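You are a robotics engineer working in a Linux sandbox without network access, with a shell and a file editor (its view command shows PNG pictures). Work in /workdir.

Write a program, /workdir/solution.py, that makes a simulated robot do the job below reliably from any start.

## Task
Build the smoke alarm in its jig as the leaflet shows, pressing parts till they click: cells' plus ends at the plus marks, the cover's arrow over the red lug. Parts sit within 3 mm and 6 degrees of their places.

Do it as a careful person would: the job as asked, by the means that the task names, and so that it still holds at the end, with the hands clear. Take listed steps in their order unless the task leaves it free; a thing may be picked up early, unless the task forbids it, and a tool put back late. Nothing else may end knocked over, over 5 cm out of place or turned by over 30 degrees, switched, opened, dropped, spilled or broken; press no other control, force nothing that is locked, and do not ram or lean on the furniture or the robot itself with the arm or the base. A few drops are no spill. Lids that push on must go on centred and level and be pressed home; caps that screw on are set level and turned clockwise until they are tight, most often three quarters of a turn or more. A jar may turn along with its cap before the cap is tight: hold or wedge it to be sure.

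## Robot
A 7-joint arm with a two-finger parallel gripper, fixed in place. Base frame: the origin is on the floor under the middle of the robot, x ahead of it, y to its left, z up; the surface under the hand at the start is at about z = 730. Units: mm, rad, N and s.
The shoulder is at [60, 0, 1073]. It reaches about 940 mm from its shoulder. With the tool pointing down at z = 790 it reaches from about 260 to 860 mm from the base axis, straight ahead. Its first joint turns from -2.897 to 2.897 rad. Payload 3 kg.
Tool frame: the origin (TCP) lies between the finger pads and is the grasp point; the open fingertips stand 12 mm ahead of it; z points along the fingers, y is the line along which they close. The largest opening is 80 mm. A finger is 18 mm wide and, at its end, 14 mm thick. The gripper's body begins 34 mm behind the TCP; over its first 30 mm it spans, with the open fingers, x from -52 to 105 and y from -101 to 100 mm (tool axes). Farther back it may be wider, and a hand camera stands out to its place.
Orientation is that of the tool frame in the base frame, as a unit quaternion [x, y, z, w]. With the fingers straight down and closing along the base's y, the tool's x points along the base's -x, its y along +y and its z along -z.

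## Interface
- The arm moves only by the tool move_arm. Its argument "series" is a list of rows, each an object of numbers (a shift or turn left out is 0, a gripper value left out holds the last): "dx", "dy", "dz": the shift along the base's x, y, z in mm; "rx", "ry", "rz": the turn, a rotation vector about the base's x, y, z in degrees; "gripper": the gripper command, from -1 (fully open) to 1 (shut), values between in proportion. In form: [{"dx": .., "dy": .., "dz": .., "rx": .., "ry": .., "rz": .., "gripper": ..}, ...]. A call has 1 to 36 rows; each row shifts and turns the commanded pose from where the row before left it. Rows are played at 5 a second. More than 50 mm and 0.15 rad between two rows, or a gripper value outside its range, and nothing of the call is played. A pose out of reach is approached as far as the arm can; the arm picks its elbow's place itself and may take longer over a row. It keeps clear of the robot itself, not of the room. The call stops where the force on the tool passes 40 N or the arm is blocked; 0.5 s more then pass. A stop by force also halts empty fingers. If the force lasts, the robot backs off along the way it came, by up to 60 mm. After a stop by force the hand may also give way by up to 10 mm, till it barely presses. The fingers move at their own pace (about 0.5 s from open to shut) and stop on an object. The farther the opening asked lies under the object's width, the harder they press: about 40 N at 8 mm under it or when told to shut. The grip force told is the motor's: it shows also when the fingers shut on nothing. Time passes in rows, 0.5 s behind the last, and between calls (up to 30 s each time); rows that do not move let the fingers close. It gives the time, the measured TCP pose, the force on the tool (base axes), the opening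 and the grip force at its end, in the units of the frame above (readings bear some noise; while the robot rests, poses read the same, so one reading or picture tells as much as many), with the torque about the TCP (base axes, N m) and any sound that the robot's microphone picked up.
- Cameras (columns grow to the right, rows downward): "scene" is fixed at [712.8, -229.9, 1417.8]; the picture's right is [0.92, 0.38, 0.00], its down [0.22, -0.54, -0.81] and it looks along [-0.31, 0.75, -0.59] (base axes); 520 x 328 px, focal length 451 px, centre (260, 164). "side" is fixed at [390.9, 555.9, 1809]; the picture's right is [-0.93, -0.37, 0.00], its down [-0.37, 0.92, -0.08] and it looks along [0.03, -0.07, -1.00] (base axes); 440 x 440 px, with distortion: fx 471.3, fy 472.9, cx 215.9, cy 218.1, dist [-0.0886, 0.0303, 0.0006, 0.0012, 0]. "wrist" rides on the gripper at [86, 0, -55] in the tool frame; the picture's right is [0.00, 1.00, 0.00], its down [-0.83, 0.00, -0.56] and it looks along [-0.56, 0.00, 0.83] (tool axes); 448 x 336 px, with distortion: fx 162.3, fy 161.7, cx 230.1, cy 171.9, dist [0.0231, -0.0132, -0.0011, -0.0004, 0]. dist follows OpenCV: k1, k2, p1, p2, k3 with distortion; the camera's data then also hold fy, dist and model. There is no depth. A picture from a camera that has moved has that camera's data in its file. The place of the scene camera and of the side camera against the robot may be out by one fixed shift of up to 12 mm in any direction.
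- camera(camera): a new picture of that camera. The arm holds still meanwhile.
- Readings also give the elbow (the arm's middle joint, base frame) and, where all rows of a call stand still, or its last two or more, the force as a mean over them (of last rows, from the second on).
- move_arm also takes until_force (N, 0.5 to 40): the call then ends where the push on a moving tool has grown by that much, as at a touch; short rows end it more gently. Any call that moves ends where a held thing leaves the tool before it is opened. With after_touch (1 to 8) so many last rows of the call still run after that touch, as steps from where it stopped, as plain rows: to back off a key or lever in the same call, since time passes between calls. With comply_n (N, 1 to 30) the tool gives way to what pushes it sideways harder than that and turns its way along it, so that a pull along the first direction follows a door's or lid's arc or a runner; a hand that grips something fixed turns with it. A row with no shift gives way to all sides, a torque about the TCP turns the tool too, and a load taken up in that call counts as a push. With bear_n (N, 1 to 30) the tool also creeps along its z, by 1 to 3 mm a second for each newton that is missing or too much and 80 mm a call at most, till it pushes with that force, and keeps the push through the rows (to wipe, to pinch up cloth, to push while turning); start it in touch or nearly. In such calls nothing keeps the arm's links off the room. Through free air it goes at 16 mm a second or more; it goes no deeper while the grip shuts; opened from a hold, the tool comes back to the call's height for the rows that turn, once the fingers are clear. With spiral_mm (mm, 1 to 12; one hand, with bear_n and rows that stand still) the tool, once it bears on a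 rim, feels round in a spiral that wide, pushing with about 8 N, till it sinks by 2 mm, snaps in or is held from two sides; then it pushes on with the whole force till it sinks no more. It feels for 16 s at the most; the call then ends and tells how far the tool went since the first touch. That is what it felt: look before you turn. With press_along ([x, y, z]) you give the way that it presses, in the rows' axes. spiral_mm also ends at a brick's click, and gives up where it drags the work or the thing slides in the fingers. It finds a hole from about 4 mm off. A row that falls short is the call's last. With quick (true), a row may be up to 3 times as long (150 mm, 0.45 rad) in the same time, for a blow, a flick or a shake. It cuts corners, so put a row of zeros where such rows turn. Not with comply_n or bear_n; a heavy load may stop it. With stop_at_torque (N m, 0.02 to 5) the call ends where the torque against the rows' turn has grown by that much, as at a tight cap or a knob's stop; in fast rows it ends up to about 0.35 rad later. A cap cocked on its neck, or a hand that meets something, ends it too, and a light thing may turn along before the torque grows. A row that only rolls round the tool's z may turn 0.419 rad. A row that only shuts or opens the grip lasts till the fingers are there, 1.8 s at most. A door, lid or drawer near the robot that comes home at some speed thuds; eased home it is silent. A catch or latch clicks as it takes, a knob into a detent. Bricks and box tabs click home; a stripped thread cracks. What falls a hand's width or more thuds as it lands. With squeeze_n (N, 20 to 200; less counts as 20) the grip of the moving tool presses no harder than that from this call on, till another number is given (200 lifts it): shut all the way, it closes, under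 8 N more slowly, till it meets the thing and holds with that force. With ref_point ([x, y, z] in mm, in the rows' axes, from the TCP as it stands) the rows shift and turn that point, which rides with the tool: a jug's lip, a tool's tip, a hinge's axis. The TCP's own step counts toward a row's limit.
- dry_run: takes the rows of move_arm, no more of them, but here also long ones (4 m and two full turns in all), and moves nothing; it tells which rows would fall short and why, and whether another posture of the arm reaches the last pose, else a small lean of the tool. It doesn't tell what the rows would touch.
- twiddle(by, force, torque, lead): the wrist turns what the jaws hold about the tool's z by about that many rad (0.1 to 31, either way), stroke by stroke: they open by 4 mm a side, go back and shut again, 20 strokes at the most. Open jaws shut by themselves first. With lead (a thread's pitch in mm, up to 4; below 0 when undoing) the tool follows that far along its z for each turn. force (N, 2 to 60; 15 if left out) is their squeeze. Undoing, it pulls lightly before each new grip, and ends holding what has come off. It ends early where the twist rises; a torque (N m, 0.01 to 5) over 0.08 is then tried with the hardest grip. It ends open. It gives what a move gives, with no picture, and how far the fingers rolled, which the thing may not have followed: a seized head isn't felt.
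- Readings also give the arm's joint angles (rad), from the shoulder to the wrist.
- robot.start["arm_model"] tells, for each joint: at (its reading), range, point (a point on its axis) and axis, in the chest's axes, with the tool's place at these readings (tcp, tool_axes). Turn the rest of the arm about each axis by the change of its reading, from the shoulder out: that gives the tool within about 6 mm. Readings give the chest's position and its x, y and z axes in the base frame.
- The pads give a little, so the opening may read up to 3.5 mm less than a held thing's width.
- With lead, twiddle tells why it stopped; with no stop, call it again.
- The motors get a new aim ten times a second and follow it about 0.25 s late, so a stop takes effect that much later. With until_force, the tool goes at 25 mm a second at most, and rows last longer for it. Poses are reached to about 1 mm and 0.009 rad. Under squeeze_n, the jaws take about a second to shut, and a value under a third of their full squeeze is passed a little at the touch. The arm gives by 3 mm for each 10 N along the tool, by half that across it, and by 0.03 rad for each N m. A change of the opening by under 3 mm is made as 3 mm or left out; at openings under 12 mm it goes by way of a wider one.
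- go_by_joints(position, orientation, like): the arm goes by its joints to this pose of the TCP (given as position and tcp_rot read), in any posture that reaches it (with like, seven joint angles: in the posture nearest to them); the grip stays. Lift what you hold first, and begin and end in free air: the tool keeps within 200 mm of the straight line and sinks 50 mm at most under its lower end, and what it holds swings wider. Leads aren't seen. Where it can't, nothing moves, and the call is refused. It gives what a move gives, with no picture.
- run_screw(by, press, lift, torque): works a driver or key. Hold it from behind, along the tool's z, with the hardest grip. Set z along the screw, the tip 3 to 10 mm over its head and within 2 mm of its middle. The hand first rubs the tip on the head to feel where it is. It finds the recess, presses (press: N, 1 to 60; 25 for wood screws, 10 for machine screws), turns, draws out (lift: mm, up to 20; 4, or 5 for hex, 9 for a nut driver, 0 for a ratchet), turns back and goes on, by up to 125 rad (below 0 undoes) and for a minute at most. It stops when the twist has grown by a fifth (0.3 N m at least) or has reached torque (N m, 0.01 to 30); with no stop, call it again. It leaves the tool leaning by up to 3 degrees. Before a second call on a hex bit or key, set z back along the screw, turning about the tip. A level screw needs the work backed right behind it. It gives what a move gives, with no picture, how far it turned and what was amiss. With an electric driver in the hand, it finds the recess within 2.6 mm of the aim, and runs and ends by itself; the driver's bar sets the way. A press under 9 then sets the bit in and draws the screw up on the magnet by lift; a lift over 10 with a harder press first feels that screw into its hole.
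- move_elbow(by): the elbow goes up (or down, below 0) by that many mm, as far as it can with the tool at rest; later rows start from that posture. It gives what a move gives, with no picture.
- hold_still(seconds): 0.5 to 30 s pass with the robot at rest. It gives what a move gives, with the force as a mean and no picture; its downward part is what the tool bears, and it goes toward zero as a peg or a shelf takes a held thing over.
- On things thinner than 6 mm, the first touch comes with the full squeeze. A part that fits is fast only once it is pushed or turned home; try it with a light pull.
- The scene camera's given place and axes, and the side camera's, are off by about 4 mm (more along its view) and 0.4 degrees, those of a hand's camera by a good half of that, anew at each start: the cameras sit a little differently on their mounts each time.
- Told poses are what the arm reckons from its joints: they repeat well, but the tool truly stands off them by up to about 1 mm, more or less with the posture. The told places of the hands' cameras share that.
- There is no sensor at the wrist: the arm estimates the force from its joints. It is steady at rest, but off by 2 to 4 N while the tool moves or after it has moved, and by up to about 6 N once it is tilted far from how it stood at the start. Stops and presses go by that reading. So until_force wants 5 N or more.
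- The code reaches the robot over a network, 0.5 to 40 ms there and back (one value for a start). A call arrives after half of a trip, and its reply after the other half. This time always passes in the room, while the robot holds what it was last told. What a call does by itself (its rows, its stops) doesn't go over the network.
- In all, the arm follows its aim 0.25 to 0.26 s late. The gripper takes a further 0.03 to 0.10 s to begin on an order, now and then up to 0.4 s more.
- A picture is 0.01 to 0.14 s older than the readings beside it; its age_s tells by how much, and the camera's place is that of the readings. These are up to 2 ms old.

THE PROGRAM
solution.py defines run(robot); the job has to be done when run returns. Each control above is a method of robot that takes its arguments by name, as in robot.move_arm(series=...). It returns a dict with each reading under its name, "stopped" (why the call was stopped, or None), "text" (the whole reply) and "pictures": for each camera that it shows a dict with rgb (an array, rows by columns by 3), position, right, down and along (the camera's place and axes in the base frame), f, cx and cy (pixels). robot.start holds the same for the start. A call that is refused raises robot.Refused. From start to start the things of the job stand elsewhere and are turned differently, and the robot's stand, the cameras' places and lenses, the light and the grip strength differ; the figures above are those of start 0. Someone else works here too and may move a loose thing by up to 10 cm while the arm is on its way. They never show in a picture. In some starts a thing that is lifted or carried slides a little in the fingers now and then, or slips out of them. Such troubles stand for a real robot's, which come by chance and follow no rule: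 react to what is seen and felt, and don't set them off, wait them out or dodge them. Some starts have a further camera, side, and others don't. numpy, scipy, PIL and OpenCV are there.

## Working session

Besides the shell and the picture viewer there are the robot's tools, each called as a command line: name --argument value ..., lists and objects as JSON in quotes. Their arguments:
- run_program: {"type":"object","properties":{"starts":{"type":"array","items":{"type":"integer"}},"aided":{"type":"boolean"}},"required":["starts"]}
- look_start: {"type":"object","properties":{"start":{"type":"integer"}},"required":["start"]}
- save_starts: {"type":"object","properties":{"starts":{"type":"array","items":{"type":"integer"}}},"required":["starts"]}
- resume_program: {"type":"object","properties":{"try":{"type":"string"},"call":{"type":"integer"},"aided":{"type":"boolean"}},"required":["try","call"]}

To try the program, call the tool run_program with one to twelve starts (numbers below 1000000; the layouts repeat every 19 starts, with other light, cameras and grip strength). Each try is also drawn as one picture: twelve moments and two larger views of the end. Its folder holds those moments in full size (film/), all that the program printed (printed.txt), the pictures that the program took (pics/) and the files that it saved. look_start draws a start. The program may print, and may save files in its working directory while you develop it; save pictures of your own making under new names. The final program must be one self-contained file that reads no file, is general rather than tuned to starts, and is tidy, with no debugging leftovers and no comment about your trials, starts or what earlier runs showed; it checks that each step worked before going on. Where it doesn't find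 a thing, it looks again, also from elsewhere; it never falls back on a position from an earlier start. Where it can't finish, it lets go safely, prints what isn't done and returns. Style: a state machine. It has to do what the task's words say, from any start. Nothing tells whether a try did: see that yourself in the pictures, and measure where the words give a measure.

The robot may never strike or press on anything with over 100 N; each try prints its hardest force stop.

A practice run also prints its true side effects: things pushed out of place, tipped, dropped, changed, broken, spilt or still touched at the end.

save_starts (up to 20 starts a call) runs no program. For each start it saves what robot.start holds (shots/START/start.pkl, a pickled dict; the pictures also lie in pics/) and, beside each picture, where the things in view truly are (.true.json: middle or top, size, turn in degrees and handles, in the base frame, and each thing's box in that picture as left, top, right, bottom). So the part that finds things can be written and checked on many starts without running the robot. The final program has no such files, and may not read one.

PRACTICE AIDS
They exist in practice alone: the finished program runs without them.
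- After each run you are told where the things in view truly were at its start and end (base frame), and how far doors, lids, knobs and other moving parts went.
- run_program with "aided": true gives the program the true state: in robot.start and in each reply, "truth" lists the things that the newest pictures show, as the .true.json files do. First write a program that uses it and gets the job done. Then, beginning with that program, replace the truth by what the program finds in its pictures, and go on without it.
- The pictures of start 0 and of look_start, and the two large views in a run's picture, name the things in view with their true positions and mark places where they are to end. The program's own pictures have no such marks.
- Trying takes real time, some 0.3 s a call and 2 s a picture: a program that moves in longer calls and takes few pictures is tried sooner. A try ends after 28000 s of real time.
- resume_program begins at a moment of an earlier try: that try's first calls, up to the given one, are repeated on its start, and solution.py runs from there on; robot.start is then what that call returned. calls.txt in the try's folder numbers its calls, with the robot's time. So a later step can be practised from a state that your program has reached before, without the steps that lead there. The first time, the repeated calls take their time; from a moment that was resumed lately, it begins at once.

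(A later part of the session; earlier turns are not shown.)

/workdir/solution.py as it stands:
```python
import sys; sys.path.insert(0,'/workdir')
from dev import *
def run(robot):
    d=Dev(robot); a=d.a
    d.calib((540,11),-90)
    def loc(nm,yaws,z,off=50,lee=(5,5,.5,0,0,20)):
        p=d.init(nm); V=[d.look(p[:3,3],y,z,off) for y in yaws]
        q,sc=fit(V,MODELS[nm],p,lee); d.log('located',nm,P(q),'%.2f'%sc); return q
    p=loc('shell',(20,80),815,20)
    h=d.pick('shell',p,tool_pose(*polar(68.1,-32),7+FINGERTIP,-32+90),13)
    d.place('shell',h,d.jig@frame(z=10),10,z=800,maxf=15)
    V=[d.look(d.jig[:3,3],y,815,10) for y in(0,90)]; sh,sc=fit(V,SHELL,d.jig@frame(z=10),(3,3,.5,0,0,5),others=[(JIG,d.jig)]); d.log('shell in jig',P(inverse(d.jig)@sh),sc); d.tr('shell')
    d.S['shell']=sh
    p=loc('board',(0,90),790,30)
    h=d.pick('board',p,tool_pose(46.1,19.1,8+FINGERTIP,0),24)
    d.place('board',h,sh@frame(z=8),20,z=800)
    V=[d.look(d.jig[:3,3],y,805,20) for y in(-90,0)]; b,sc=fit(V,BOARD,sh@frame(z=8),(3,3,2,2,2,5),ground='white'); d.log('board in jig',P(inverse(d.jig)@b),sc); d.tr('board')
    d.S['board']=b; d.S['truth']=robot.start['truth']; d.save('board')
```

```bash
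cd /workdir && ls -la . src tmp runs && cat build.py && cat src/a_base.py src/b_model.py
```

```text
.:
total 92
drwxr-xr-x  9 agent agent  4096 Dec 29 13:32 .
drwxr-xr-x 22 root  root   4096 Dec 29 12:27 ..
drwxr-xr-x  2 agent agent  4096 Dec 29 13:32 __pycache__
-rw-r--r--  1 agent agent   196 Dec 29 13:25 build.py
-rw-r--r--  1 agent agent 28772 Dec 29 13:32 core.py
-rw-r--r--  1 agent agent  4238 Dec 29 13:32 dev.py
-rw-r--r--  1 agent agent  1921 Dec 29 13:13 lib.py
drwxr-xr-x  2 agent agent  4096 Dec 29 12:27 pics
drwxr-xr-x 10 agent agent  4096 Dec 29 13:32 runs
drwxr-xr-x 21 agent agent  4096 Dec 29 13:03 shots
-rw-r--r--  1 agent agent  1086 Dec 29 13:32 solution.py
drwxr-xr-x  2 agent agent  4096 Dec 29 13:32 src
drwxr-xr-x  3 agent agent  4096 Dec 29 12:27 start0
drwxr-xr-x  2 agent agent  4096 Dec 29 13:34 tmp

runs:
total 40
drwxr-xr-x 10 agent agent 4096 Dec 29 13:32 .
drwxr-xr-x  9 agent agent 4096 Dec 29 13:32 ..
drwxr-xr-x  3 agent agent 4096 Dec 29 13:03 002_start1
drwxr-xr-x  4 agent agent 4096 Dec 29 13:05 003_start6
drwxr-xr-x  4 agent agent 4096 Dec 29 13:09 004_start6
drwxr-xr-x  4 agent agent 4096 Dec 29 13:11 005_start0
drwxr-xr-x  4 agent agent 4096 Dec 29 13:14 006_start6
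drwxr-xr-x  4 agent agent 4096 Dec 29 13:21 007_start0
drwxr-xr-x  4 agent agent 4096 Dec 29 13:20 007_start6
drwxr-xr-x  4 agent agent 4096 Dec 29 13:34 008_start6

src:
total 44
drwxr-xr-x 2 agent agent  4096 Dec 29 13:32 .
drwxr-xr-x 9 agent agent  4096 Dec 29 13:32 ..
-rw-r--r-- 1 agent agent  1906 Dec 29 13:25 a_base.py
-rw-r--r-- 1 agent agent  8604 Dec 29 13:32 b_model.py
-rw-r--r-- 1 agent agent 11709 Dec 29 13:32 c_view.py
-rw-r--r-- 1 agent agent  2485 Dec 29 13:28 d_kin.py
-rw-r--r-- 1 agent agent  4068 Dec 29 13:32 e_arm.py

tmp:
total 17476
drwxr-xr-x 2 agent agent    4096 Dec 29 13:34 .
drwxr-xr-x 9 agent agent    4096 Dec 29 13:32 ..
-rw-r--r-- 1 agent agent 1683412 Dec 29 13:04 0_scene.png
-rw-r--r-- 1 agent agent 1893135 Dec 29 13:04 0_side.png
-rw-r--r-- 1 agent agent 1669245 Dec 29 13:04 1_scene.png
-rw-r--r-- 1 agent agent  543180 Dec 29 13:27 a.png
-rw-r--r-- 1 agent agent 5413317 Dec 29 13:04 all.png
-rw-r--r-- 1 agent agent 2151042 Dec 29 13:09 b.png
-rw-r--r-- 1 agent agent    7811 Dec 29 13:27 ba.pkl
-rw-r--r-- 1 agent agent    8345 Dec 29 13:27 ba.py
-rw-r--r-- 1 agent agent    1121 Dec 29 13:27 ba2.py
-rw-r--r-- 1 agent agent 1631717 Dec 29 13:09 c.png
-rw-r--r-- 1 agent agent    1390 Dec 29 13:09 close.py
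-rw-r--r-- 1 agent agent     930 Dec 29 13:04 geo.py
-rw-r--r-- 1 agent agent     954 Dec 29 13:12 hand.py
-rw-r--r-- 1 agent agent 2827299 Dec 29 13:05 leaf.png
-rw-r--r-- 1 agent agent    1324 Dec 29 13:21 ortho.py
-rw-r--r-- 1 agent agent    2885 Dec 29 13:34 st_board.pkl
-rw-r--r-- 1 agent agent    1375 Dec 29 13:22 t1.py
-rw-r--r-- 1 agent agent     829 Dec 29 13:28 t2.py
-rw-r--r-- 1 agent agent     885 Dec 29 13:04 truth.py
import glob,sys
src=''.join(open(f).read() for f in sorted(glob.glob('/workdir/src/*.py')))
open('/workdir/core.py','w').write(src)
if len(sys.argv)>1: open('/workdir/solution.py','w').write(src)
import math
from dataclasses import dataclass, field

import cv2
import numpy as np
from scipy import ndimage
from scipy.spatial.transform import Rotation


# ---------------------------------------------------------------- frames

def frame(x=0.0, y=0.0, z=0.0, yaw=0.0, pitch=0.0, roll=0.0):
    """A 4x4 pose; the angles are in degrees, about z, then the new y, then the new x."""
    a, b, c = math.radians(yaw), math.radians(pitch), math.radians(roll)
    ca, sa, cb, sb, cc, sc = math.cos(a), math.sin(a), math.cos(b), math.sin(b), math.cos(c), math.sin(c)
    return np.array([[ca * cb, ca * sb * sc - sa * cc, ca * sb * cc + sa * sc, x],
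                     [sa * cb, sa * sb * sc + ca * cc, sa * sb * cc - ca * sc, y],
                     [-sb, cb * sc, cb * cc, z],
                     [0.0, 0.0, 0.0, 1.0]])


def inverse(pose):
    out = np.eye(4)
    out[:3, :3] = pose[:3, :3].T
    out[:3, 3] = -pose[:3, :3].T @ pose[:3, 3]
    return out


def apply(pose, points):
    return np.asarray(points, float) @ pose[:3, :3].T + pose[:3, 3]


def shifted(pose, x=0.0, y=0.0, z=0.0):
    """The pose moved along the outer frame's axes."""
    return frame(x, y, z) @ pose


def nudged(pose, twist, about):
    """The pose moved by twist[:3] and turned by the rotation vector twist[3:] about a point."""
    turn = cv2.Rodrigues(np.asarray(twist[3:], float))[0]
    out = np.eye(4)
    out[:3, :3] = turn @ pose[:3, :3]
    out[:3, 3] = turn @ (pose[:3, 3] - about) + about + twist[:3]
    return out


def turn_between(start, end):
    """Rotation vector that takes the axes of one pose to those of another."""
    return Rotation.from_matrix(end[:3, :3] @ start[:3, :3].T).as_rotvec()


def norm(vector):
    return float(np.linalg.norm(vector))


def heading(vector):
    return math.degrees(math.atan2(vector[1], vector[0]))


def wrap(degrees):
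    return (degrees + 180.0) % 360.0 - 180.0


# ---------------------------------------------------------------- solid models

# Colours as multiples of the table's colour.
COLOURS = {
    "table": (1.0, 1.0, 1.0), "white": (1.12, 1.18, 1.36), "black": (0.15, 0.16, 0.18),
    "grey": (0.42, 0.46, 0.56), "mesh": (0.36, 0.38, 0.40), "navy": (0.30, 0.45, 0.80),
    "green": (0.20, 0.58, 0.36), "orange": (1.25, 0.60, 0.25), "purple": (0.52, 0.32, 0.95),
    "blue": (0.25, 0.50, 1.15), "red": (1.15, 0.28, 0.30), "teal": (0.25, 0.80, 0.85),
    "yellow": (1.25, 1.05, 0.20), "brass": (0.80, 0.58, 0.12), "indigo": (0.27, 0.24, 0.62),
    "lilac": (0.70, 0.52, 1.00),
}


@dataclass
class Solid:
    """An upright prism with a round or a square outline, hollow if it has a bore."""
    round: bool
    half: tuple
    z: tuple
    colour: str
    at: tuple = (0.0, 0.0)
    bore: tuple = None
    yaw: float = 0.0
    traced: bool = True


def disc(radius, z, colour, at=(0.0, 0.0), bore=None, traced=True):
    return Solid(True, (radius, radius), z, colour, at, bore and (bore, bore), 0.0, traced)


def block(half, z, colour, at=(0.0, 0.0), bore=None, yaw=0.0, traced=True):
    return Solid(False, half, z, colour, at, bore, yaw, traced)


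def slab_span(start, step, low, high):
    step = np.where(np.abs(step) < 1e-9, 1e-9, step)
    a, b = (low - start) / step, (high - start) / step
    return np.minimum(a, b), np.maximum(a, b)


def outline_span(is_round, half, start, step):
    """Where flat rays enter and leave an outline."""
    if not is_round:
        (a0, a1), (b0, b1) = (slab_span(start[k], step[:, k], -half[k], half[k]) for k in (0, 1))
        return np.maximum(a0, b0), np.minimum(a1, b1)
    a = (step ** 2).sum(1) + 1e-12
    b = step @ start
    square = b * b - a * (start @ start - half[0] ** 2)
    root = np.sqrt(np.maximum(square, 0.0))
    return np.where(square > 0, (-b - root) / a, np.inf), np.where(square > 0, (-b + root) / a, -np.inf)


def cast(solids, eye, rays):
    """For each ray from the eye: how far it goes and which solid it meets (-1: none)."""
    reach = np.full(len(rays), np.inf)
    met = np.full(len(rays), -1)
    for index, solid in enumerate(solids):
        axes = frame(yaw=solid.yaw)[:2, :2]
        start, step = (eye[:2] - solid.at) @ axes, rays[:, :2] @ axes
        z0, z1 = slab_span(eye[2], rays[:, 2], *solid.z)
        t0, t1 = outline_span(solid.round, solid.half, start, step)
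        t0, t1 = np.maximum(t0, z0), np.minimum(t1, z1)
        if solid.bore:
            b0, b1 = outline_span(solid.round, solid.bore, start, step)
            t0 = np.where((b0 <= t0) & (t0 < b1), b1, t0)
        nearer = (t0 <= t1) & (t0 > 0) & (t0 < reach)
        reach[nearer], met[nearer] = t0[nearer], index
    return reach, met


def unit_outline(is_round, half, pitch):
    """Points along an outline, in units of its half sizes, and its directions there."""
    if is_round:
        count = int(np.clip(2 * math.pi * half[0] / pitch, 12, 120))
        angle = (np.arange(count) + 0.5) * 2 * math.pi / count
        return np.c_[np.cos(angle), np.sin(angle)], np.c_[-np.sin(angle), np.cos(angle)]
    points, along = [], []
    for axis in (0, 1):
        span = max(0.2, 1 - 1.3 / half[axis])
        for t in np.linspace(-span, span, int(np.clip(2 * half[axis] / pitch, 2, 30))):
            for side in (-1.0, 1.0):
                points.append((side, t) if axis else (t, side))
                along.append((0.0, 1.0) if axis else (1.0, 0.0))
    return np.array(points), np.array(along)


def edge_marks(solids, eye, pitch):
    """Places on the solids' edges and silhouettes, as rows of
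    (solid, on the bore?, u, v, w in units of the solid, direction of the edge)."""
    rows = []
    for index, solid in enumerate(solids):
        if not solid.traced:
            continue
        height = solid.z[1] - solid.z[0]
        for inner, half in enumerate((solid.half, solid.bore) if solid.bore else (solid.half,)):
            points, along = unit_outline(solid.round, half, pitch)
            ones = np.ones(len(points))
            for level in (1.0, 0.0) if height > 0.5 else (1.0,):
                rows.append(np.c_[index * ones, inner * ones, points, level * ones, along, 0 * ones])
        if height < 3:
            continue
        corners = [(-1, -1), (-1, 1), (1, -1), (1, 1)]
        if solid.round:
            offset = eye[:2] - solid.at
            if norm(offset) <= solid.half[0]:
                continue
            middle, spread = math.atan2(offset[1], offset[0]), math.acos(solid.half[0] / norm(offset))
            corners = [(math.cos(middle + s), math.sin(middle + s)) for s in (-spread, spread)]
        levels = np.linspace(1.3 / height, 1 - 1.3 / height, max(2, int(height / pitch)))
        rows.append(np.array([(index, 0, u, v, w, 0, 0, 1) for u, v in corners for w in levels], float))
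    return np.vstack(rows)


def mark_places(solids, marks):
    """Positions and directions of edge marks in the model's frame."""
    table = np.array([(*s.half, *(s.bore or s.half), *s.at, *s.z, math.radians(s.yaw)) for s in solids])
    row = table[marks[:, 0].astype(int)]
    flat = marks[:, 2:4] * np.where(marks[:, 1:2] > 0, row[:, 2:4], row[:, 0:2])
    cos, sin = np.cos(row[:, 8]), np.sin(row[:, 8])
    points = np.c_[row[:, 4] + cos * flat[:, 0] - sin * flat[:, 1], row[:, 5] + sin * flat[:, 0] + cos * flat[:, 1],
                   row[:, 6] + marks[:, 4] * (row[:, 7] - row[:, 6])]
    return points, np.c_[cos * marks[:, 5] - sin * marks[:, 6], sin * marks[:, 5] + cos * marks[:, 6], marks[:, 7]]


# ---------------------------------------------------------------- the kit

def polar(radius, degrees):
    return radius * math.cos(math.radians(degrees)), radius * math.sin(math.radians(degrees))


def film(level):
    return level, level + 0.02


def optic(colour):
    lenses = [block((0.02, 1.65), (10.15, 13.45), "black", (side * 3.95, 0)) for side in (-1, 1)]
    return [block((3.95, 5.8), (0, 18.5), colour)] + lenses


JIG_TOP = 10.0
JIG = ([disc(87.8, (0, JIG_TOP), "navy")]
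       + [block((3.3, 14.1), (JIG_TOP, 16.1), "white", polar(76.8, a), yaw=a) for a in (30, 90, 150, 210, 330)]
       + [block((5.0, 5.4), (JIG_TOP, 15.8), "red", (x, -76.5)) for x in (-13.05, 13.05)]
       + [block((9, 10), (0, 6), "mesh", (x, 0), traced=False) for x in (-97, 97)])

SHELL = ([disc(69.3, (0, 14.9), "white", bore=66.9), disc(67, (0, 3), "white", traced=False),
          block((6.55, 5.3), (0, 5.2), "red", (0, -74.4))]
         + [disc(5, (3, 8), "white", at, traced=False) for at in ((0, 0), (50, 0), (-50, 0), (-28, 22), (24, -22))]
         + [disc(4, (3, 15), "white", at, traced=False) for at in ((-24, -22), (28, 22))]
         + [block((28.3, 9.9), (3, 9.4), "white", (0, y), (26.1, 7.7), traced=False) for y in (-47, 47)])

BOARD = ([block((58, 28.9), (0, 1.7), "green"),
          block((5.5, 6.55), film(1.7), "orange", (-8.1, 0.6)), block((5.5, 6.55), film(1.7), "purple", (8.1, 0.6)),
          disc(8.9, (1.7, 5.6), "black", (-43.1, 4.0), 6.5), disc(7.1, (1.7, 7.6), "white", (-40.2, -20.5), 5.2),
          block((7.05, 12.3), (1.7, 6.8), "black", (44.85, -11), (5.8, 10.6)),
          disc(6.3, (1.7, 18.8), "indigo", (46.1, 19.1), traced=False)]
         + [disc(2, (1.7, 7), "white", (0, y), traced=False) for y in (-13, 13)])

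CHAMBER = [disc(19.65, (0, 9.25), "black", bore=17), disc(17, (0, 3), "black", traced=False),
           block((6.25, 8.3), (3, 7.3), "orange", (-8, 0), (4.4, 6.3)),
           block((6.25, 8.3), (3, 7.3), "purple", (8, 0), (4.4, 6.3))]

COVER = [disc(72.7, (0, 27.2), "white"), disc(26.6, (27.2, 41), "white", traced=False),
         disc(9, (27.2, 33), "white", (40, -21), 6, traced=False), disc(2.7, film(27.2), "red", (-40, -21)),
         block((2.6, 3.2), film(27.2), "red", (0, -57), traced=False)]

MODELS = {
    "shell": SHELL, "board": BOARD, "chamber": CHAMBER, "cover": COVER,
    "emitter": optic("orange"), "receiver": optic("purple"),
    "horn": [disc(12.25, (4.5, 16), "brass"), disc(6, (0, 4.5), "brass"), disc(2.7, film(16), "black")],
    "pipe": [disc(5.65, (6, 21.5), "red"), disc(4.15, (0, 6), "red")],
    "radio": [block((6.3, 11.3), (5.5, 19.5), "blue"), block((4.6, 9.8), (0, 5.5), "black")],
    "screen": [disc(22.3, (0, 26.5), "mesh")],
    "lid": [disc(22.3, (4.3, 11.8), "grey"), disc(19.5, (0, 4.3), "grey", traced=False)],
    "cell": [disc(6.85, (-24.3, 15), "indigo"), disc(6.85, (15, 24.3), "lilac")],
    "button": [disc(8.1, (6, 12.1), "teal"), disc(5.2, (0, 6), "teal")],
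    "cap": [disc(29.5, (0, 16.1), "yellow"), disc(7.5, (16.1, 28), "yellow")],
}
```

```bash
cd /workdir && cat src/c_view.py src/d_kin.py
```

```text
# ---------------------------------------------------------------- pictures

CAMERA_MOUNT = np.array([[0.0, -0.8271, -0.5621, 85.6], [1.0, 0.0, 0.0, 0.0],
                         [0.0, -0.5621, 0.8271, -53.9], [0.0, 0.0, 0.0, 1.0]])


def hand_solids(width):
    """What the hand hides from its own camera, in the tool's frame."""
    solids = [block((24, 110), (-120, -32.5), "white")]
    for side in (-1, 1):
        solids.append(block((10.3, 8.5), (-9.5, 13.3), "black", (0, side * (width / 2 + 7.2))))
        solids.append(block((11.5, 8), (-17, -9.5), "white", (0, side * (width / 2 + 13))))
        solids.append(block((12.5, 9.5), (-34, -17), "white", (0, side * (width / 2 + 19))))
    return solids


def table_colour(rgb, tint):
    """The commonest bright colour whose tint lies near the given one."""
    pixels = cv2.blur(rgb.astype(np.float32), (5, 5))[::4, ::4].reshape(-1, 3)
    pixels = pixels[(pixels.min(1) > 40) & (pixels.max(1) < 245)]
    tints = np.log(pixels[:, [0, 2]] / pixels[:, 1:2])
    centre, near = np.log(tint), pixels
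    for radius in (0.07, 0.05, 0.035, 0.035):
        close = np.linalg.norm(tints - centre, axis=1) < radius
        if close.sum() > 30:
            centre, near = np.median(tints[close], axis=0), pixels[close]
    return np.percentile(near[:, 1], 60) * np.array([math.exp(centre[0]), 1.0, math.exp(centre[1])])


class View:
    """A wrist picture with its lens and pose; colours are multiples of the table's."""

    def __init__(self, picture, width, mount):
        self.focal = np.array([picture["f"], picture.get("fy", picture["f"])], float)
        self.centre = np.array([picture["cx"], picture["cy"]], float)
        self.dist = np.array(picture.get("dist", np.zeros(5)), float)
        told = np.eye(4)
        told[:3, :3] = Rotation.from_matrix(np.array([picture[k] for k in ("right", "down", "along")]).T).as_matrix()
        told[:3, 3] = picture["position"]
        self.tool = told @ inverse(CAMERA_MOUNT)
        self.mount = mount
        self.hand = hand_solids(width)
        rgb = np.asarray(picture["rgb"])
        body = rgb[-25:, 100:-100].reshape(-1, 3).mean(0)
        colour = table_colour(rgb[:235], np.array([1.045 * body[0], 0.895 * body[2]]) / body[1])
        self.image = (rgb / colour).astype(np.float32)
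        self.burnt = (rgb.max(2) >= 253).astype(np.float32)

    @property
    def pose(self):
        return self.tool @ self.mount

    @property
    def eye(self):
        return self.pose[:3, 3]

    def project(self, points):
        local = apply(inverse(self.pose), points)
        depth = np.maximum(local[..., 2], 1e-3)
        x, y = np.clip(local[..., 0] / depth, -1.7, 1.7), np.clip(local[..., 1] / depth, -1.4, 1.4)
        k1, k2, p1, p2, k3 = self.dist
        r = x * x + y * y
        gain = 1 + r * (k1 + r * (k2 + r * k3))
        bent = np.stack([x * gain + 2 * p1 * x * y + p2 * (r + 2 * x * x),
                         y * gain + p1 * (r + 2 * y * y) + 2 * p2 * x * y], -1)
        return bent * self.focal + self.centre

    def rays(self, pixels):
        lens = np.array([[self.focal[0], 0, self.centre[0]], [0, self.focal[1], self.centre[1]], [0, 0, 1]])
        flat = cv2.undistortPoints(np.asarray(pixels, float).reshape(-1, 1, 2), lens, self.dist).reshape(-1, 2)
        rays = np.c_[flat, np.ones(len(flat))] @ self.pose[:3, :3].T
        return rays / np.linalg.norm(rays, axis=1, keepdims=True)

    def inside(self, pixels, margin=3):
        size = np.array(self.image.shape[1::-1])
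        return ((pixels > margin) & (pixels < size - 1 - margin)).all(-1)

    def sample(self, pixels, image=None):
        """Colours at a two-dimensional array of pixel places."""
        pixels = pixels.astype(np.float32)
        return cv2.remap(self.image if image is None else image, pixels[..., 0], pixels[..., 1],
                         cv2.INTER_CUBIC, borderMode=cv2.BORDER_REPLICATE)

    def cast(self, solids, pose, rays):
        back = inverse(pose)
        return cast(solids, apply(back, self.eye), rays @ back[:3, :3].T)


# ---------------------------------------------------------------- fitting models to pictures

def contrast_filter(inner, outer):
    """Weights over R, G, B that rise by 1 from the outer colour to the inner and are little moved by shadows."""
    step = np.array(COLOURS[inner]) - COLOURS[outer]
    light = step.mean()
    weights = step - light + 0.6 * math.copysign(max(abs(light) - 0.35, 0.0), light)
    if norm(weights) < 0.1:
        return None
    return weights / (weights @ step)


@dataclass
class Trace:
    """The edges of a model that one picture should show."""
    view: View
    marks: np.ndarray
    points: np.ndarray
    normals: np.ndarray
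    filters: np.ndarray
    found: np.ndarray = None
    strength: np.ndarray = None


def visible_edges(view, solids, pose, ground="table", others=(), pitch=1.5):
    """Edge marks that are in view and part two different colours, with their normals in the picture."""
    marks = edge_marks(solids, apply(inverse(pose), view.eye), pitch)
    points, along = mark_places(solids, marks)
    world = apply(pose, points)
    pixels = view.project(world)
    tangent = view.project(apply(pose, points + 0.2 * along)) - pixels
    normals = tangent[:, ::-1] * (1, -1) / (np.linalg.norm(tangent, axis=1, keepdims=True) + 1e-9)
    offsets = np.array([-1.6, -0.15, 0.15, 1.6])
    rays = view.rays(pixels[:, None] + offsets[:, None] * normals[:, None])
    reach, met = view.cast(solids, pose, rays)
    names = list(COLOURS)
    colour = np.array([names.index(s.colour) for s in solids] + [names.index(ground)])[met]
    own = reach.copy()
    for other, place in others:
        distance, met = view.cast(other, place, rays)
        nearer = distance < reach
        reach[nearer] = distance[nearer]
        colour[nearer] = np.array([names.index(s.colour) for s in other])[met[nearer]]
    hand = np.isfinite(view.cast(view.hand, view.tool, rays)[0]).reshape(-1, 4).any(1)
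    colour, reach, own = colour.reshape(-1, 4), reach.reshape(-1, 4), own.reshape(-1, 4)
    distance = np.linalg.norm(world - view.eye, axis=1)
    keep = view.inside(pixels) & ~hand & (reach[:, 1:3].min(1) > distance - np.where(marks[:, 7] > 0, 3.0, 0.8))
    keep &= own[:, 1:3].min(1) < distance + 6
    keep &= (colour[:, 0] == colour[:, 1]) & (colour[:, 2] == colour[:, 3]) & (colour[:, 1] != colour[:, 2])
    filters = np.zeros((len(marks), 3))
    for a, b in set(zip(colour[keep, 1], colour[keep, 2])):
        weights = contrast_filter(names[b], names[a])
        if weights is not None:
            filters[(colour[:, 1] == a) & (colour[:, 2] == b)] = weights
    keep &= filters.any(1)
    return Trace(view, marks[keep], points[keep], normals[keep], filters[keep])


def search_edges(trace, pose, span):
    """Looks across each expected edge, up to span pixels either way, for the colour step that belongs there."""
    pixels = trace.view.project(apply(pose, trace.points))
    across = np.arange(-span - 2.0, span + 2.01, 0.5)
    line = pixels[:, None] + across[:, None] * trace.normals[:, None]
    side = trace.normals[:, None, ::-1] * (1, -1)
    colours = sum(trace.view.sample(line + k * side) for k in (-1, 0, 1)) / 3
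    profile = np.einsum("nkc,nc->nk", colours, trace.filters)
    slope = ndimage.gaussian_filter1d(profile, 1.5, axis=1, order=1, mode="nearest")
    middle = slope[:, 1:-1]
    peaks = (middle >= slope[:, :-2]) & (middle > slope[:, 2:]) & (np.abs(across[1:-1]) <= span)
    best = 1 + np.argmax(np.where(peaks, middle * np.exp(-0.5 * (across[1:-1] / span) ** 2), -1), axis=1)
    rows = np.arange(len(best))
    before, top, after = slope[rows, best - 1], slope[rows, best], slope[rows, best + 1]
    offset = across[best] + 0.25 * (before - after) / np.minimum(before - 2 * top + after, -1e-9)
    trace.found = pixels + np.clip(offset, -span, span)[:, None] * trace.normals
    trace.strength = np.where(peaks[rows, best - 1], np.clip(top * 7, 0, 1), 0.0)


def misfit(trace, pose):
    return ((trace.view.project(apply(pose, trace.points)) - trace.found) * trace.normals).sum(1)


def robust_weights(trace, errors, scale):
    return trace.strength / (1 + (errors / scale) ** 2) ** 2


def agreement(traces, pose):
    """The share of the expected edges that are seen where the pose puts them."""
    seen = [np.minimum(t.strength * 3, 1) * np.exp(-0.5 * (misfit(t, pose) / 0.8) ** 2) for t in traces]
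    return float(np.concatenate(seen).mean()) if seen else 0.0


STEPS = np.array([0.05, 0.05, 0.05, 0.001, 0.001, 0.001])
ON_TABLE = (5.0, 5.0, 0.0, 0.0, 0.0, 20.0)


def fit(views, solids, pose, leeway=ON_TABLE, spans=(4, 2.5, 1.5), ground="table", others=(), axes=None):
    """Moves a model until its edges lie on those in the pictures. The leeway is how far the pose
    may be off along and about the given axes (mm, degrees). Returns the pose and its agreement."""
    sigma = np.array(leeway, float) * np.r_[np.ones(3), np.full(3, math.pi / 180)]
    free = np.flatnonzero(sigma)
    basis = np.kron(np.eye(2), np.eye(3) if axes is None else axes)
    middle = np.array([0, 0, sum(solids[0].z) / 2])
    pitch = max(1.0, solids[0].half[0] / 20)
    total, traces = np.zeros(len(free)), []
    for span in spans:
        traces = [t for t in (visible_edges(v, solids, pose, ground, others, pitch) for v in views) if len(t.points) > 5]
        if not traces:
            return pose, 0.0
        for trace in traces:
            search_edges(trace, pose, span)
        for scale in (span, span / 1.5, span / 2, span / 2):
            about = apply(pose, middle)
            normal = np.diag(1 / sigma[free] ** 2)
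            pull = normal @ total
            for trace in traces:
                errors = misfit(trace, pose)
                slopes = np.array([(misfit(trace, nudged(pose, basis[:, k] * STEPS[k], about)) - errors) / STEPS[k]
                                   for k in free])
                weights = robust_weights(trace, errors, scale) * min(2.0, 80 / len(errors))
                normal = normal + (slopes * weights) @ slopes.T
                pull = pull + (slopes * weights) @ errors
            step = -np.linalg.solve(normal, pull)
            total = total + step
            pose = nudged(pose, basis[:, free] @ step, about)
    return pose, agreement(traces, pose)


def calibrate(views, jig):
    """Fits the camera's mount and the jig's place on the table together; the jig's height is known by touch."""
    mount = views[0].mount

    def changed(step):
        return (nudged(mount, step[:6], mount[:3, 3]),
                nudged(jig, np.r_[step[6:8], 0, 0, 0, step[8]], jig[:3, 3]))

    def errors_at(step):
        new_mount, new_jig = changed(step)
        for view in views:
            view.mount = new_mount
        return np.concatenate([misfit(t, new_jig) for t in traces])

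    sizes = np.r_[STEPS, STEPS[[0, 1, 5]]]
    for span in (10, 8, 5, 3, 2, 1.5):
        traces = [t for t in (visible_edges(v, JIG, jig, pitch=3) for v in views) if len(t.points) > 20]
        for trace in traces:
            search_edges(trace, jig, span)
        strength = np.concatenate([t.strength for t in traces])
        for scale in (span, span / 1.5, span / 2):
            errors = errors_at(np.zeros(9))
            slopes = np.array([(errors_at(step) - errors) / size for step, size in zip(np.diag(sizes), sizes)])
            weights = strength / (1 + (errors / scale) ** 2) ** 2
            normal = (slopes * weights) @ slopes.T + np.diag(1e-3 / sizes ** 2)
            mount, jig = changed(-np.linalg.solve(normal, (slopes * weights) @ errors))
        errors_at(np.zeros(9))
    return mount, jig, agreement(traces, jig)


# ---------------------------------------------------------------- the arm's geometry

def tool_pose(x, y, z, yaw, lean=0.0):
    """The tool pointing down, its camera looking towards yaw; a positive lean tips its body that way too."""
    return frame(x, y, z, yaw, 180.0 + lean)


def bearing(point):
    """Direction of a point as seen from the shoulder."""
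    return heading((point[0] - 60.0, point[1]))


class Kinematics:
    """Forward and inverse kinematics from the arm model that the robot tells."""

    def __init__(self, start):
        model = start["arm_model"]
        chest = np.array(start["chest position"], float)
        self.zero = np.array(model["at"], float)
        self.limits = np.array(model["range"], float)
        self.points = np.array(model["point"], float) + chest
        self.axes = np.array(model["axis"], float)
        self.tool = frame(*(chest + model["tcp"]))
        self.tool[:3, :3] = Rotation.from_matrix(np.array(model["tool_axes"]).T).as_matrix()

    def forward(self, joints):
        """The tool's pose, a point on each joint's axis, and the axes."""
        chain, points, axes = np.eye(4), [], []
        for angle, point, axis in zip(joints - self.zero, self.points, self.axes):
            points.append(apply(chain, point))
            axes.append(chain[:3, :3] @ axis)
            chain = chain @ nudged(np.eye(4), np.r_[0, 0, 0, axis * angle], point)
        return chain @ self.tool, np.array(points), np.array(axes)

    def solve(self, pose, margin=0.06):
        """Joint angles with the elbow upright, or None where the pose is out of reach."""
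        azimuth = bearing(pose[:3, 3])
        roll = wrap(heading(pose[:3, 1]) - 90 - azimuth - 45) + 45
        joints = np.array([math.radians(azimuth), 0.5, 0.0, 2.2, 0.0, 0.5, -math.radians(roll)])
        for _ in range(30):
            tool, points, axes = self.forward(joints)
            error = np.r_[(pose[:3, 3] - tool[:3, 3]) / 300, turn_between(tool, pose)]
            if norm(error) < 2e-3:
                inside = (joints > self.limits[:, 0] + margin) & (joints < self.limits[:, 1] - margin)
                return joints if inside.all() else None
            jacobian = np.vstack([np.cross(axes, tool[:3, 3] - points).T / 300, axes.T])
            jacobian[:, 2] = 0
            step = jacobian.T @ np.linalg.solve(jacobian @ jacobian.T + 1e-3 * np.eye(6), error)
            joints = joints + step * min(1.0, 0.5 / np.abs(step).max())
        return None
```

```bash
cd /workdir && cat src/e_arm.py dev.py solution.py
```

```text
# ---------------------------------------------------------------- moving the arm

FINGERTIP = 12.2
SPRING = 2.9


def stance(pose):
    """The tool's place, its yaw counted within the wrist's range, and what is left of its attitude."""
    azimuth = bearing(pose[:3, 3])
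    yaw = azimuth + wrap(heading(pose[:3, 1]) - 90 - azimuth - 45) + 45
    rest = tool_pose(0, 0, 0, yaw)[:3, :3].T @ pose[:3, :3]
    return np.r_[pose[:3, 3], yaw, np.degrees(Rotation.from_matrix(rest).as_rotvec())]


def from_stance(values):
    pose = tool_pose(*values[:4])
    pose[:3, :3] = pose[:3, :3] @ cv2.Rodrigues(np.radians(values[4:]))[0]
    return pose


def between(start, end, step=40.0, turn=7.5):
    """Poses from just after the start up to the end, the wrist turning the way that its joint allows."""
    a, b = stance(start), stance(end)
    count = max(1, math.ceil(norm(b[:3] - a[:3]) / step), math.ceil(norm(b[3:] - a[3:]) / turn))
    return [from_stance(a + (b - a) * (k + 1) / count) for k in range(count)]


class Arm:
    """Keeps track of the commanded pose and turns poses into rows."""

    def __init__(self, robot):
        self.robot = robot
        self.kinematics = Kinematics(robot.start)
        self.clicks = 0
        self.take(robot.start)
        self.aim = self.pose

    def take(self, reading):
        self.reading = reading
        self.pose = frame(*reading["position"])
        self.pose[:3, :3] = Rotation.from_quat(reading["tcp_rot"]).as_matrix()
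        self.force = np.array(reading.get("mean force", reading["ft_force"]), float)
        self.width = float(reading["width"])
        self.stopped = reading["stopped"]
        self.clicks += "click" in reading["text"].lower()

    def play(self, poses, opening=None, rest=0, **options):
        """Goes through the poses, one a row; returns whether all rows were played."""
        rows, last = [], self.aim
        for pose in poses:
            values = np.r_[pose[:3, 3] - last[:3, 3], np.degrees(turn_between(last, pose))]
            rows.append(dict(zip(("dx", "dy", "dz", "rx", "ry", "rz"), map(float, values))))
            last = pose
        rows += [{"dx": 0.0} for _ in range(rest)]
        if opening is not None:
            rows[0]["gripper"] = float(np.clip(1 - opening / 40, -1, 1))
        for first in range(0, len(rows), 36):
            self.take(self.robot.move_arm(series=rows[first:first + 36], **options))
            if self.stopped:
                self.aim = self.pose
                return False
        self.aim = last
        return True

    def move(self, *poses, step=40.0, **options):
        path, last = [], self.aim
        for pose in poses:
            path += between(last, pose, step)
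            last = pose
        return self.play(path, **options)

    def rise(self, height, **options):
        return self.move(shifted(self.aim, z=height), **options)

    def grip(self, opening, **options):
        self.play([], opening, rest=1, **options)
        self.play([], rest=1)

    def settle(self, pose, tolerance=0.3, tries=6):
        """Goes to a pose and works off what friction leaves of the way."""
        self.move(pose, rest=1)
        for _ in range(tries):
            error = pose[:3, 3] - self.pose[:3, 3]
            if self.stopped or norm(error[:2]) < tolerance:
                break
            self.move(shifted(self.aim, *(0.6 * error)), rest=1)
        return not self.stopped

    def feel_down(self, depth, force=6.0, step=2.0):
        """Lowers the tool until it touches something; returns whether it did."""
        return not self.move(shifted(self.aim, z=-depth), step=step, until_force=force)

    def repose(self, pose):
        """Goes to a pose in free air by the joints, ending with the elbow upright."""
        joints = self.kinematics.solve(pose)
        self.take(self.robot.go_by_joints(position=pose[:3, 3].tolist(), like=joints.tolist(),
                                          orientation=Rotation.from_matrix(pose[:3, :3]).as_quat().tolist()))
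        self.aim = self.pose if self.stopped else pose

import sys; sys.path.insert(0,'/workdir')
from core import *
import pickle,os
TN={'shell':'alarm shell','board':'green circuit board','chamber':'black sensor chamber','cover':'alarm cover','emitter':'orange emitter','receiver':'purple receiver','horn':'brass horn','pipe':'red light pipe','radio':'blue radio module','screen':'insect screen','lid':'grey chamber lid','cell':'purple cell','button':'teal test button','cap':'yellow dust cap'}
def P(p): return '[%.2f %.2f %.2f | %.1f %.1f %.1f]'%(*p[:3,3],*Rotation.from_matrix(p[:3,:3]).as_euler('ZYX',degrees=True))
class Dev:
    def __init__(s,robot,state=None):
        s.r=robot; s.a=Arm(robot); s.f=open('log.txt','w'); s.mount=CAMERA_MOUNT; s.S={}
        if state: s.S=pickle.load(open(state,'rb')); s.mount=s.S['mount']; s.jig=s.S['jig']
    def save(s,n): s.S['mount']=s.mount; s.S['jig']=s.jig; pickle.dump(s.S,open(f'/workdir/tmp/st_{n}.pkl','wb')); s.log('SAVED',n,'at t',s.a.reading['time'])
    def log(s,*x): print(*x,file=s.f,flush=True)
    def show(s,tag):
        l=s.a.reading
        ex={k:v for k,v in l.items() if k not in('time','position','tcp_rot','ft_force','ft_torque','width','finger_force','stopped','text','pictures','truth','elbow','chest position','chest axes','arm_model','joint angles','mean force',"joints allow a turn about the tool's z of") and not k.startswith('stop')}
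        s.log(' ',tag,'t',l['time'],l['position'],'F',s.a.force.round(1),'w',l['width'],l['finger_force'],(l['stopped'] or '')[:90],ex or '')
    def view(s):
        r=s.r.camera(camera='wrist'); s.truth=r.get('truth',[]); return View(r['pictures']['wrist'],s.a.width,s.mount)
    def tr(s,nm,cam=None):
        T=s.r.camera(camera=cam).get('truth',[]) if cam else s.truth
        x=[(t['centre'],t['yaw'],t['tilt']) for t in T if t['name']==TN[nm]]; s.log('  truth',nm,x); return x
    def calib(s,J,yaw):
        a=s.a; az=bearing(J); V=[]
        a.move(tool_pose(*J,900,az-80),opening=80)
        for dx,dy,z,y in((0,0,815,-80),(0,0,815,10),(0,0,815,100),(0,0,815,190),(-70,-40,900,100),(70,-40,880,0)):
            c=apply(frame(*J,0,yaw),[dx,dy,z]); a.move(tool_pose(*c,az+y),rest=1); V.append(s.view())
        a.move(tool_pose(*J,800,az),tool_pose(*J,760,az),opening=0); a.feel_down(20); z=a.pose[2,3]-FINGERTIP-JIG_TOP; a.rise(80)
        s.mount,s.jig,sc=calibrate(V,frame(*J,z,yaw)); s.log('calib',P(s.jig),sc,(s.mount-CAMERA_MOUNT)[:3,3].round(2),np.degrees(turn_between(CAMERA_MOUNT,s.mount)).round(2))
    def goto(s,pose,z=820,**k):
        a=s.a; up=a.aim.copy(); up[2,3]=max(z,up[2,3]); over=pose.copy(); over[2,3]=max(z,over[2,3])
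        ok=a.move(up,over,pose,**k)
        if not ok: s.show('goto stopped')
    def look(s,c,yaw,z,off=50):
        u=polar(1,yaw); s.goto(tool_pose(c[0]+off*u[0],c[1]+off*u[1],z,yaw),z=z+5,opening=80,rest=1); return s.view()
    def init(s,nm,k=0):
        t=[t for t in s.r.start['truth'] if t['name']==TN[nm]][k]
        p=frame(*t['centre'][:2],s.jig[2,3],t['yaw'])
        return p@frame(0,5 if nm=='shell' else 0)
    def press(s,seat_z,maxf=33):
        a=s.a
        hit=a.feel_down(a.pose[2,3]-seat_z+4,6); s.show('touch dz %.2f'%(a.pose[2,3]-seat_z))
        for i in range(6):
            a.rise(-2,rest=2); s.show('press dz %.2f'%(a.pose[2,3]-seat_z))
            if a.force[2]>maxf-5 or a.stopped: break
        a.move(shifted(a.aim,z=a.pose[2,3]-a.aim[2,3]),rest=1); s.show('eased')
    def pick(s,nm,pose,g,opening,z=820):
        a=s.a; T=pose@g
        s.goto(shifted(T,z=30),z,opening=opening); a.settle(shifted(T,z=12)); a.move(shifted(a.aim,z=-12),step=6,rest=1); s.show('at grasp')
        a.grip(0); s.show('gripped'); held=inverse(a.pose)@pose
        a.rise(20,step=8,rest=1); v=s.view()
        p2,sc=fit([v],MODELS[nm],v.tool@held,(2,2,0.3,1,1,3)); h2=inverse(v.tool)@p2
        s.log('in hand',nm,'%.2f'%sc,P(inverse(held)@h2)); s.tr(nm)
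        return h2
    def place(s,nm,held,seat,opening,z=820,above=12,maxf=33):
        a=s.a; T=seat@inverse(held)
        s.goto(shifted(T,z=above+10),z); a.settle(shifted(T,z=above)); s.show('above '+P(T)); s.view()
        s.press(T[2,3],maxf); s.log('  part at',P(inverse(s.jig)@a.pose@held))
        a.grip(opening); a.rise(40,step=15); s.show('released')
import sys; sys.path.insert(0,'/workdir')
from dev import *
def run(robot):
    d=Dev(robot); a=d.a
    d.calib((540,11),-90)
    def loc(nm,yaws,z,off=50,lee=(5,5,.5,0,0,20)):
        p=d.init(nm); V=[d.look(p[:3,3],y,z,off) for y in yaws]
        q,sc=fit(V,MODELS[nm],p,lee); d.log('located',nm,P(q),'%.2f'%sc); return q
    p=loc('shell',(20,80),815,20)
    h=d.pick('shell',p,tool_pose(*polar(68.1,-32),7+FINGERTIP,-32+90),13)
    d.place('shell',h,d.jig@frame(z=10),10,z=800,maxf=15)
    V=[d.look(d.jig[:3,3],y,815,10) for y in(0,90)]; sh,sc=fit(V,SHELL,d.jig@frame(z=10),(3,3,.5,0,0,5),others=[(JIG,d.jig)]); d.log('shell in jig',P(inverse(d.jig)@sh),sc); d.tr('shell')
    d.S['shell']=sh
    p=loc('board',(0,90),790,30)
    h=d.pick('board',p,tool_pose(46.1,19.1,8+FINGERTIP,0),24)
    d.place('board',h,sh@frame(z=8),20,z=800)
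    V=[d.look(d.jig[:3,3],y,805,20) for y in(-90,0)]; b,sc=fit(V,BOARD,sh@frame(z=8),(3,3,2,2,2,5),ground='white'); d.log('board in jig',P(inverse(d.jig)@b),sc); d.tr('board')
    d.S['board']=b; d.S['truth']=robot.start['truth']; d.save('board')
```

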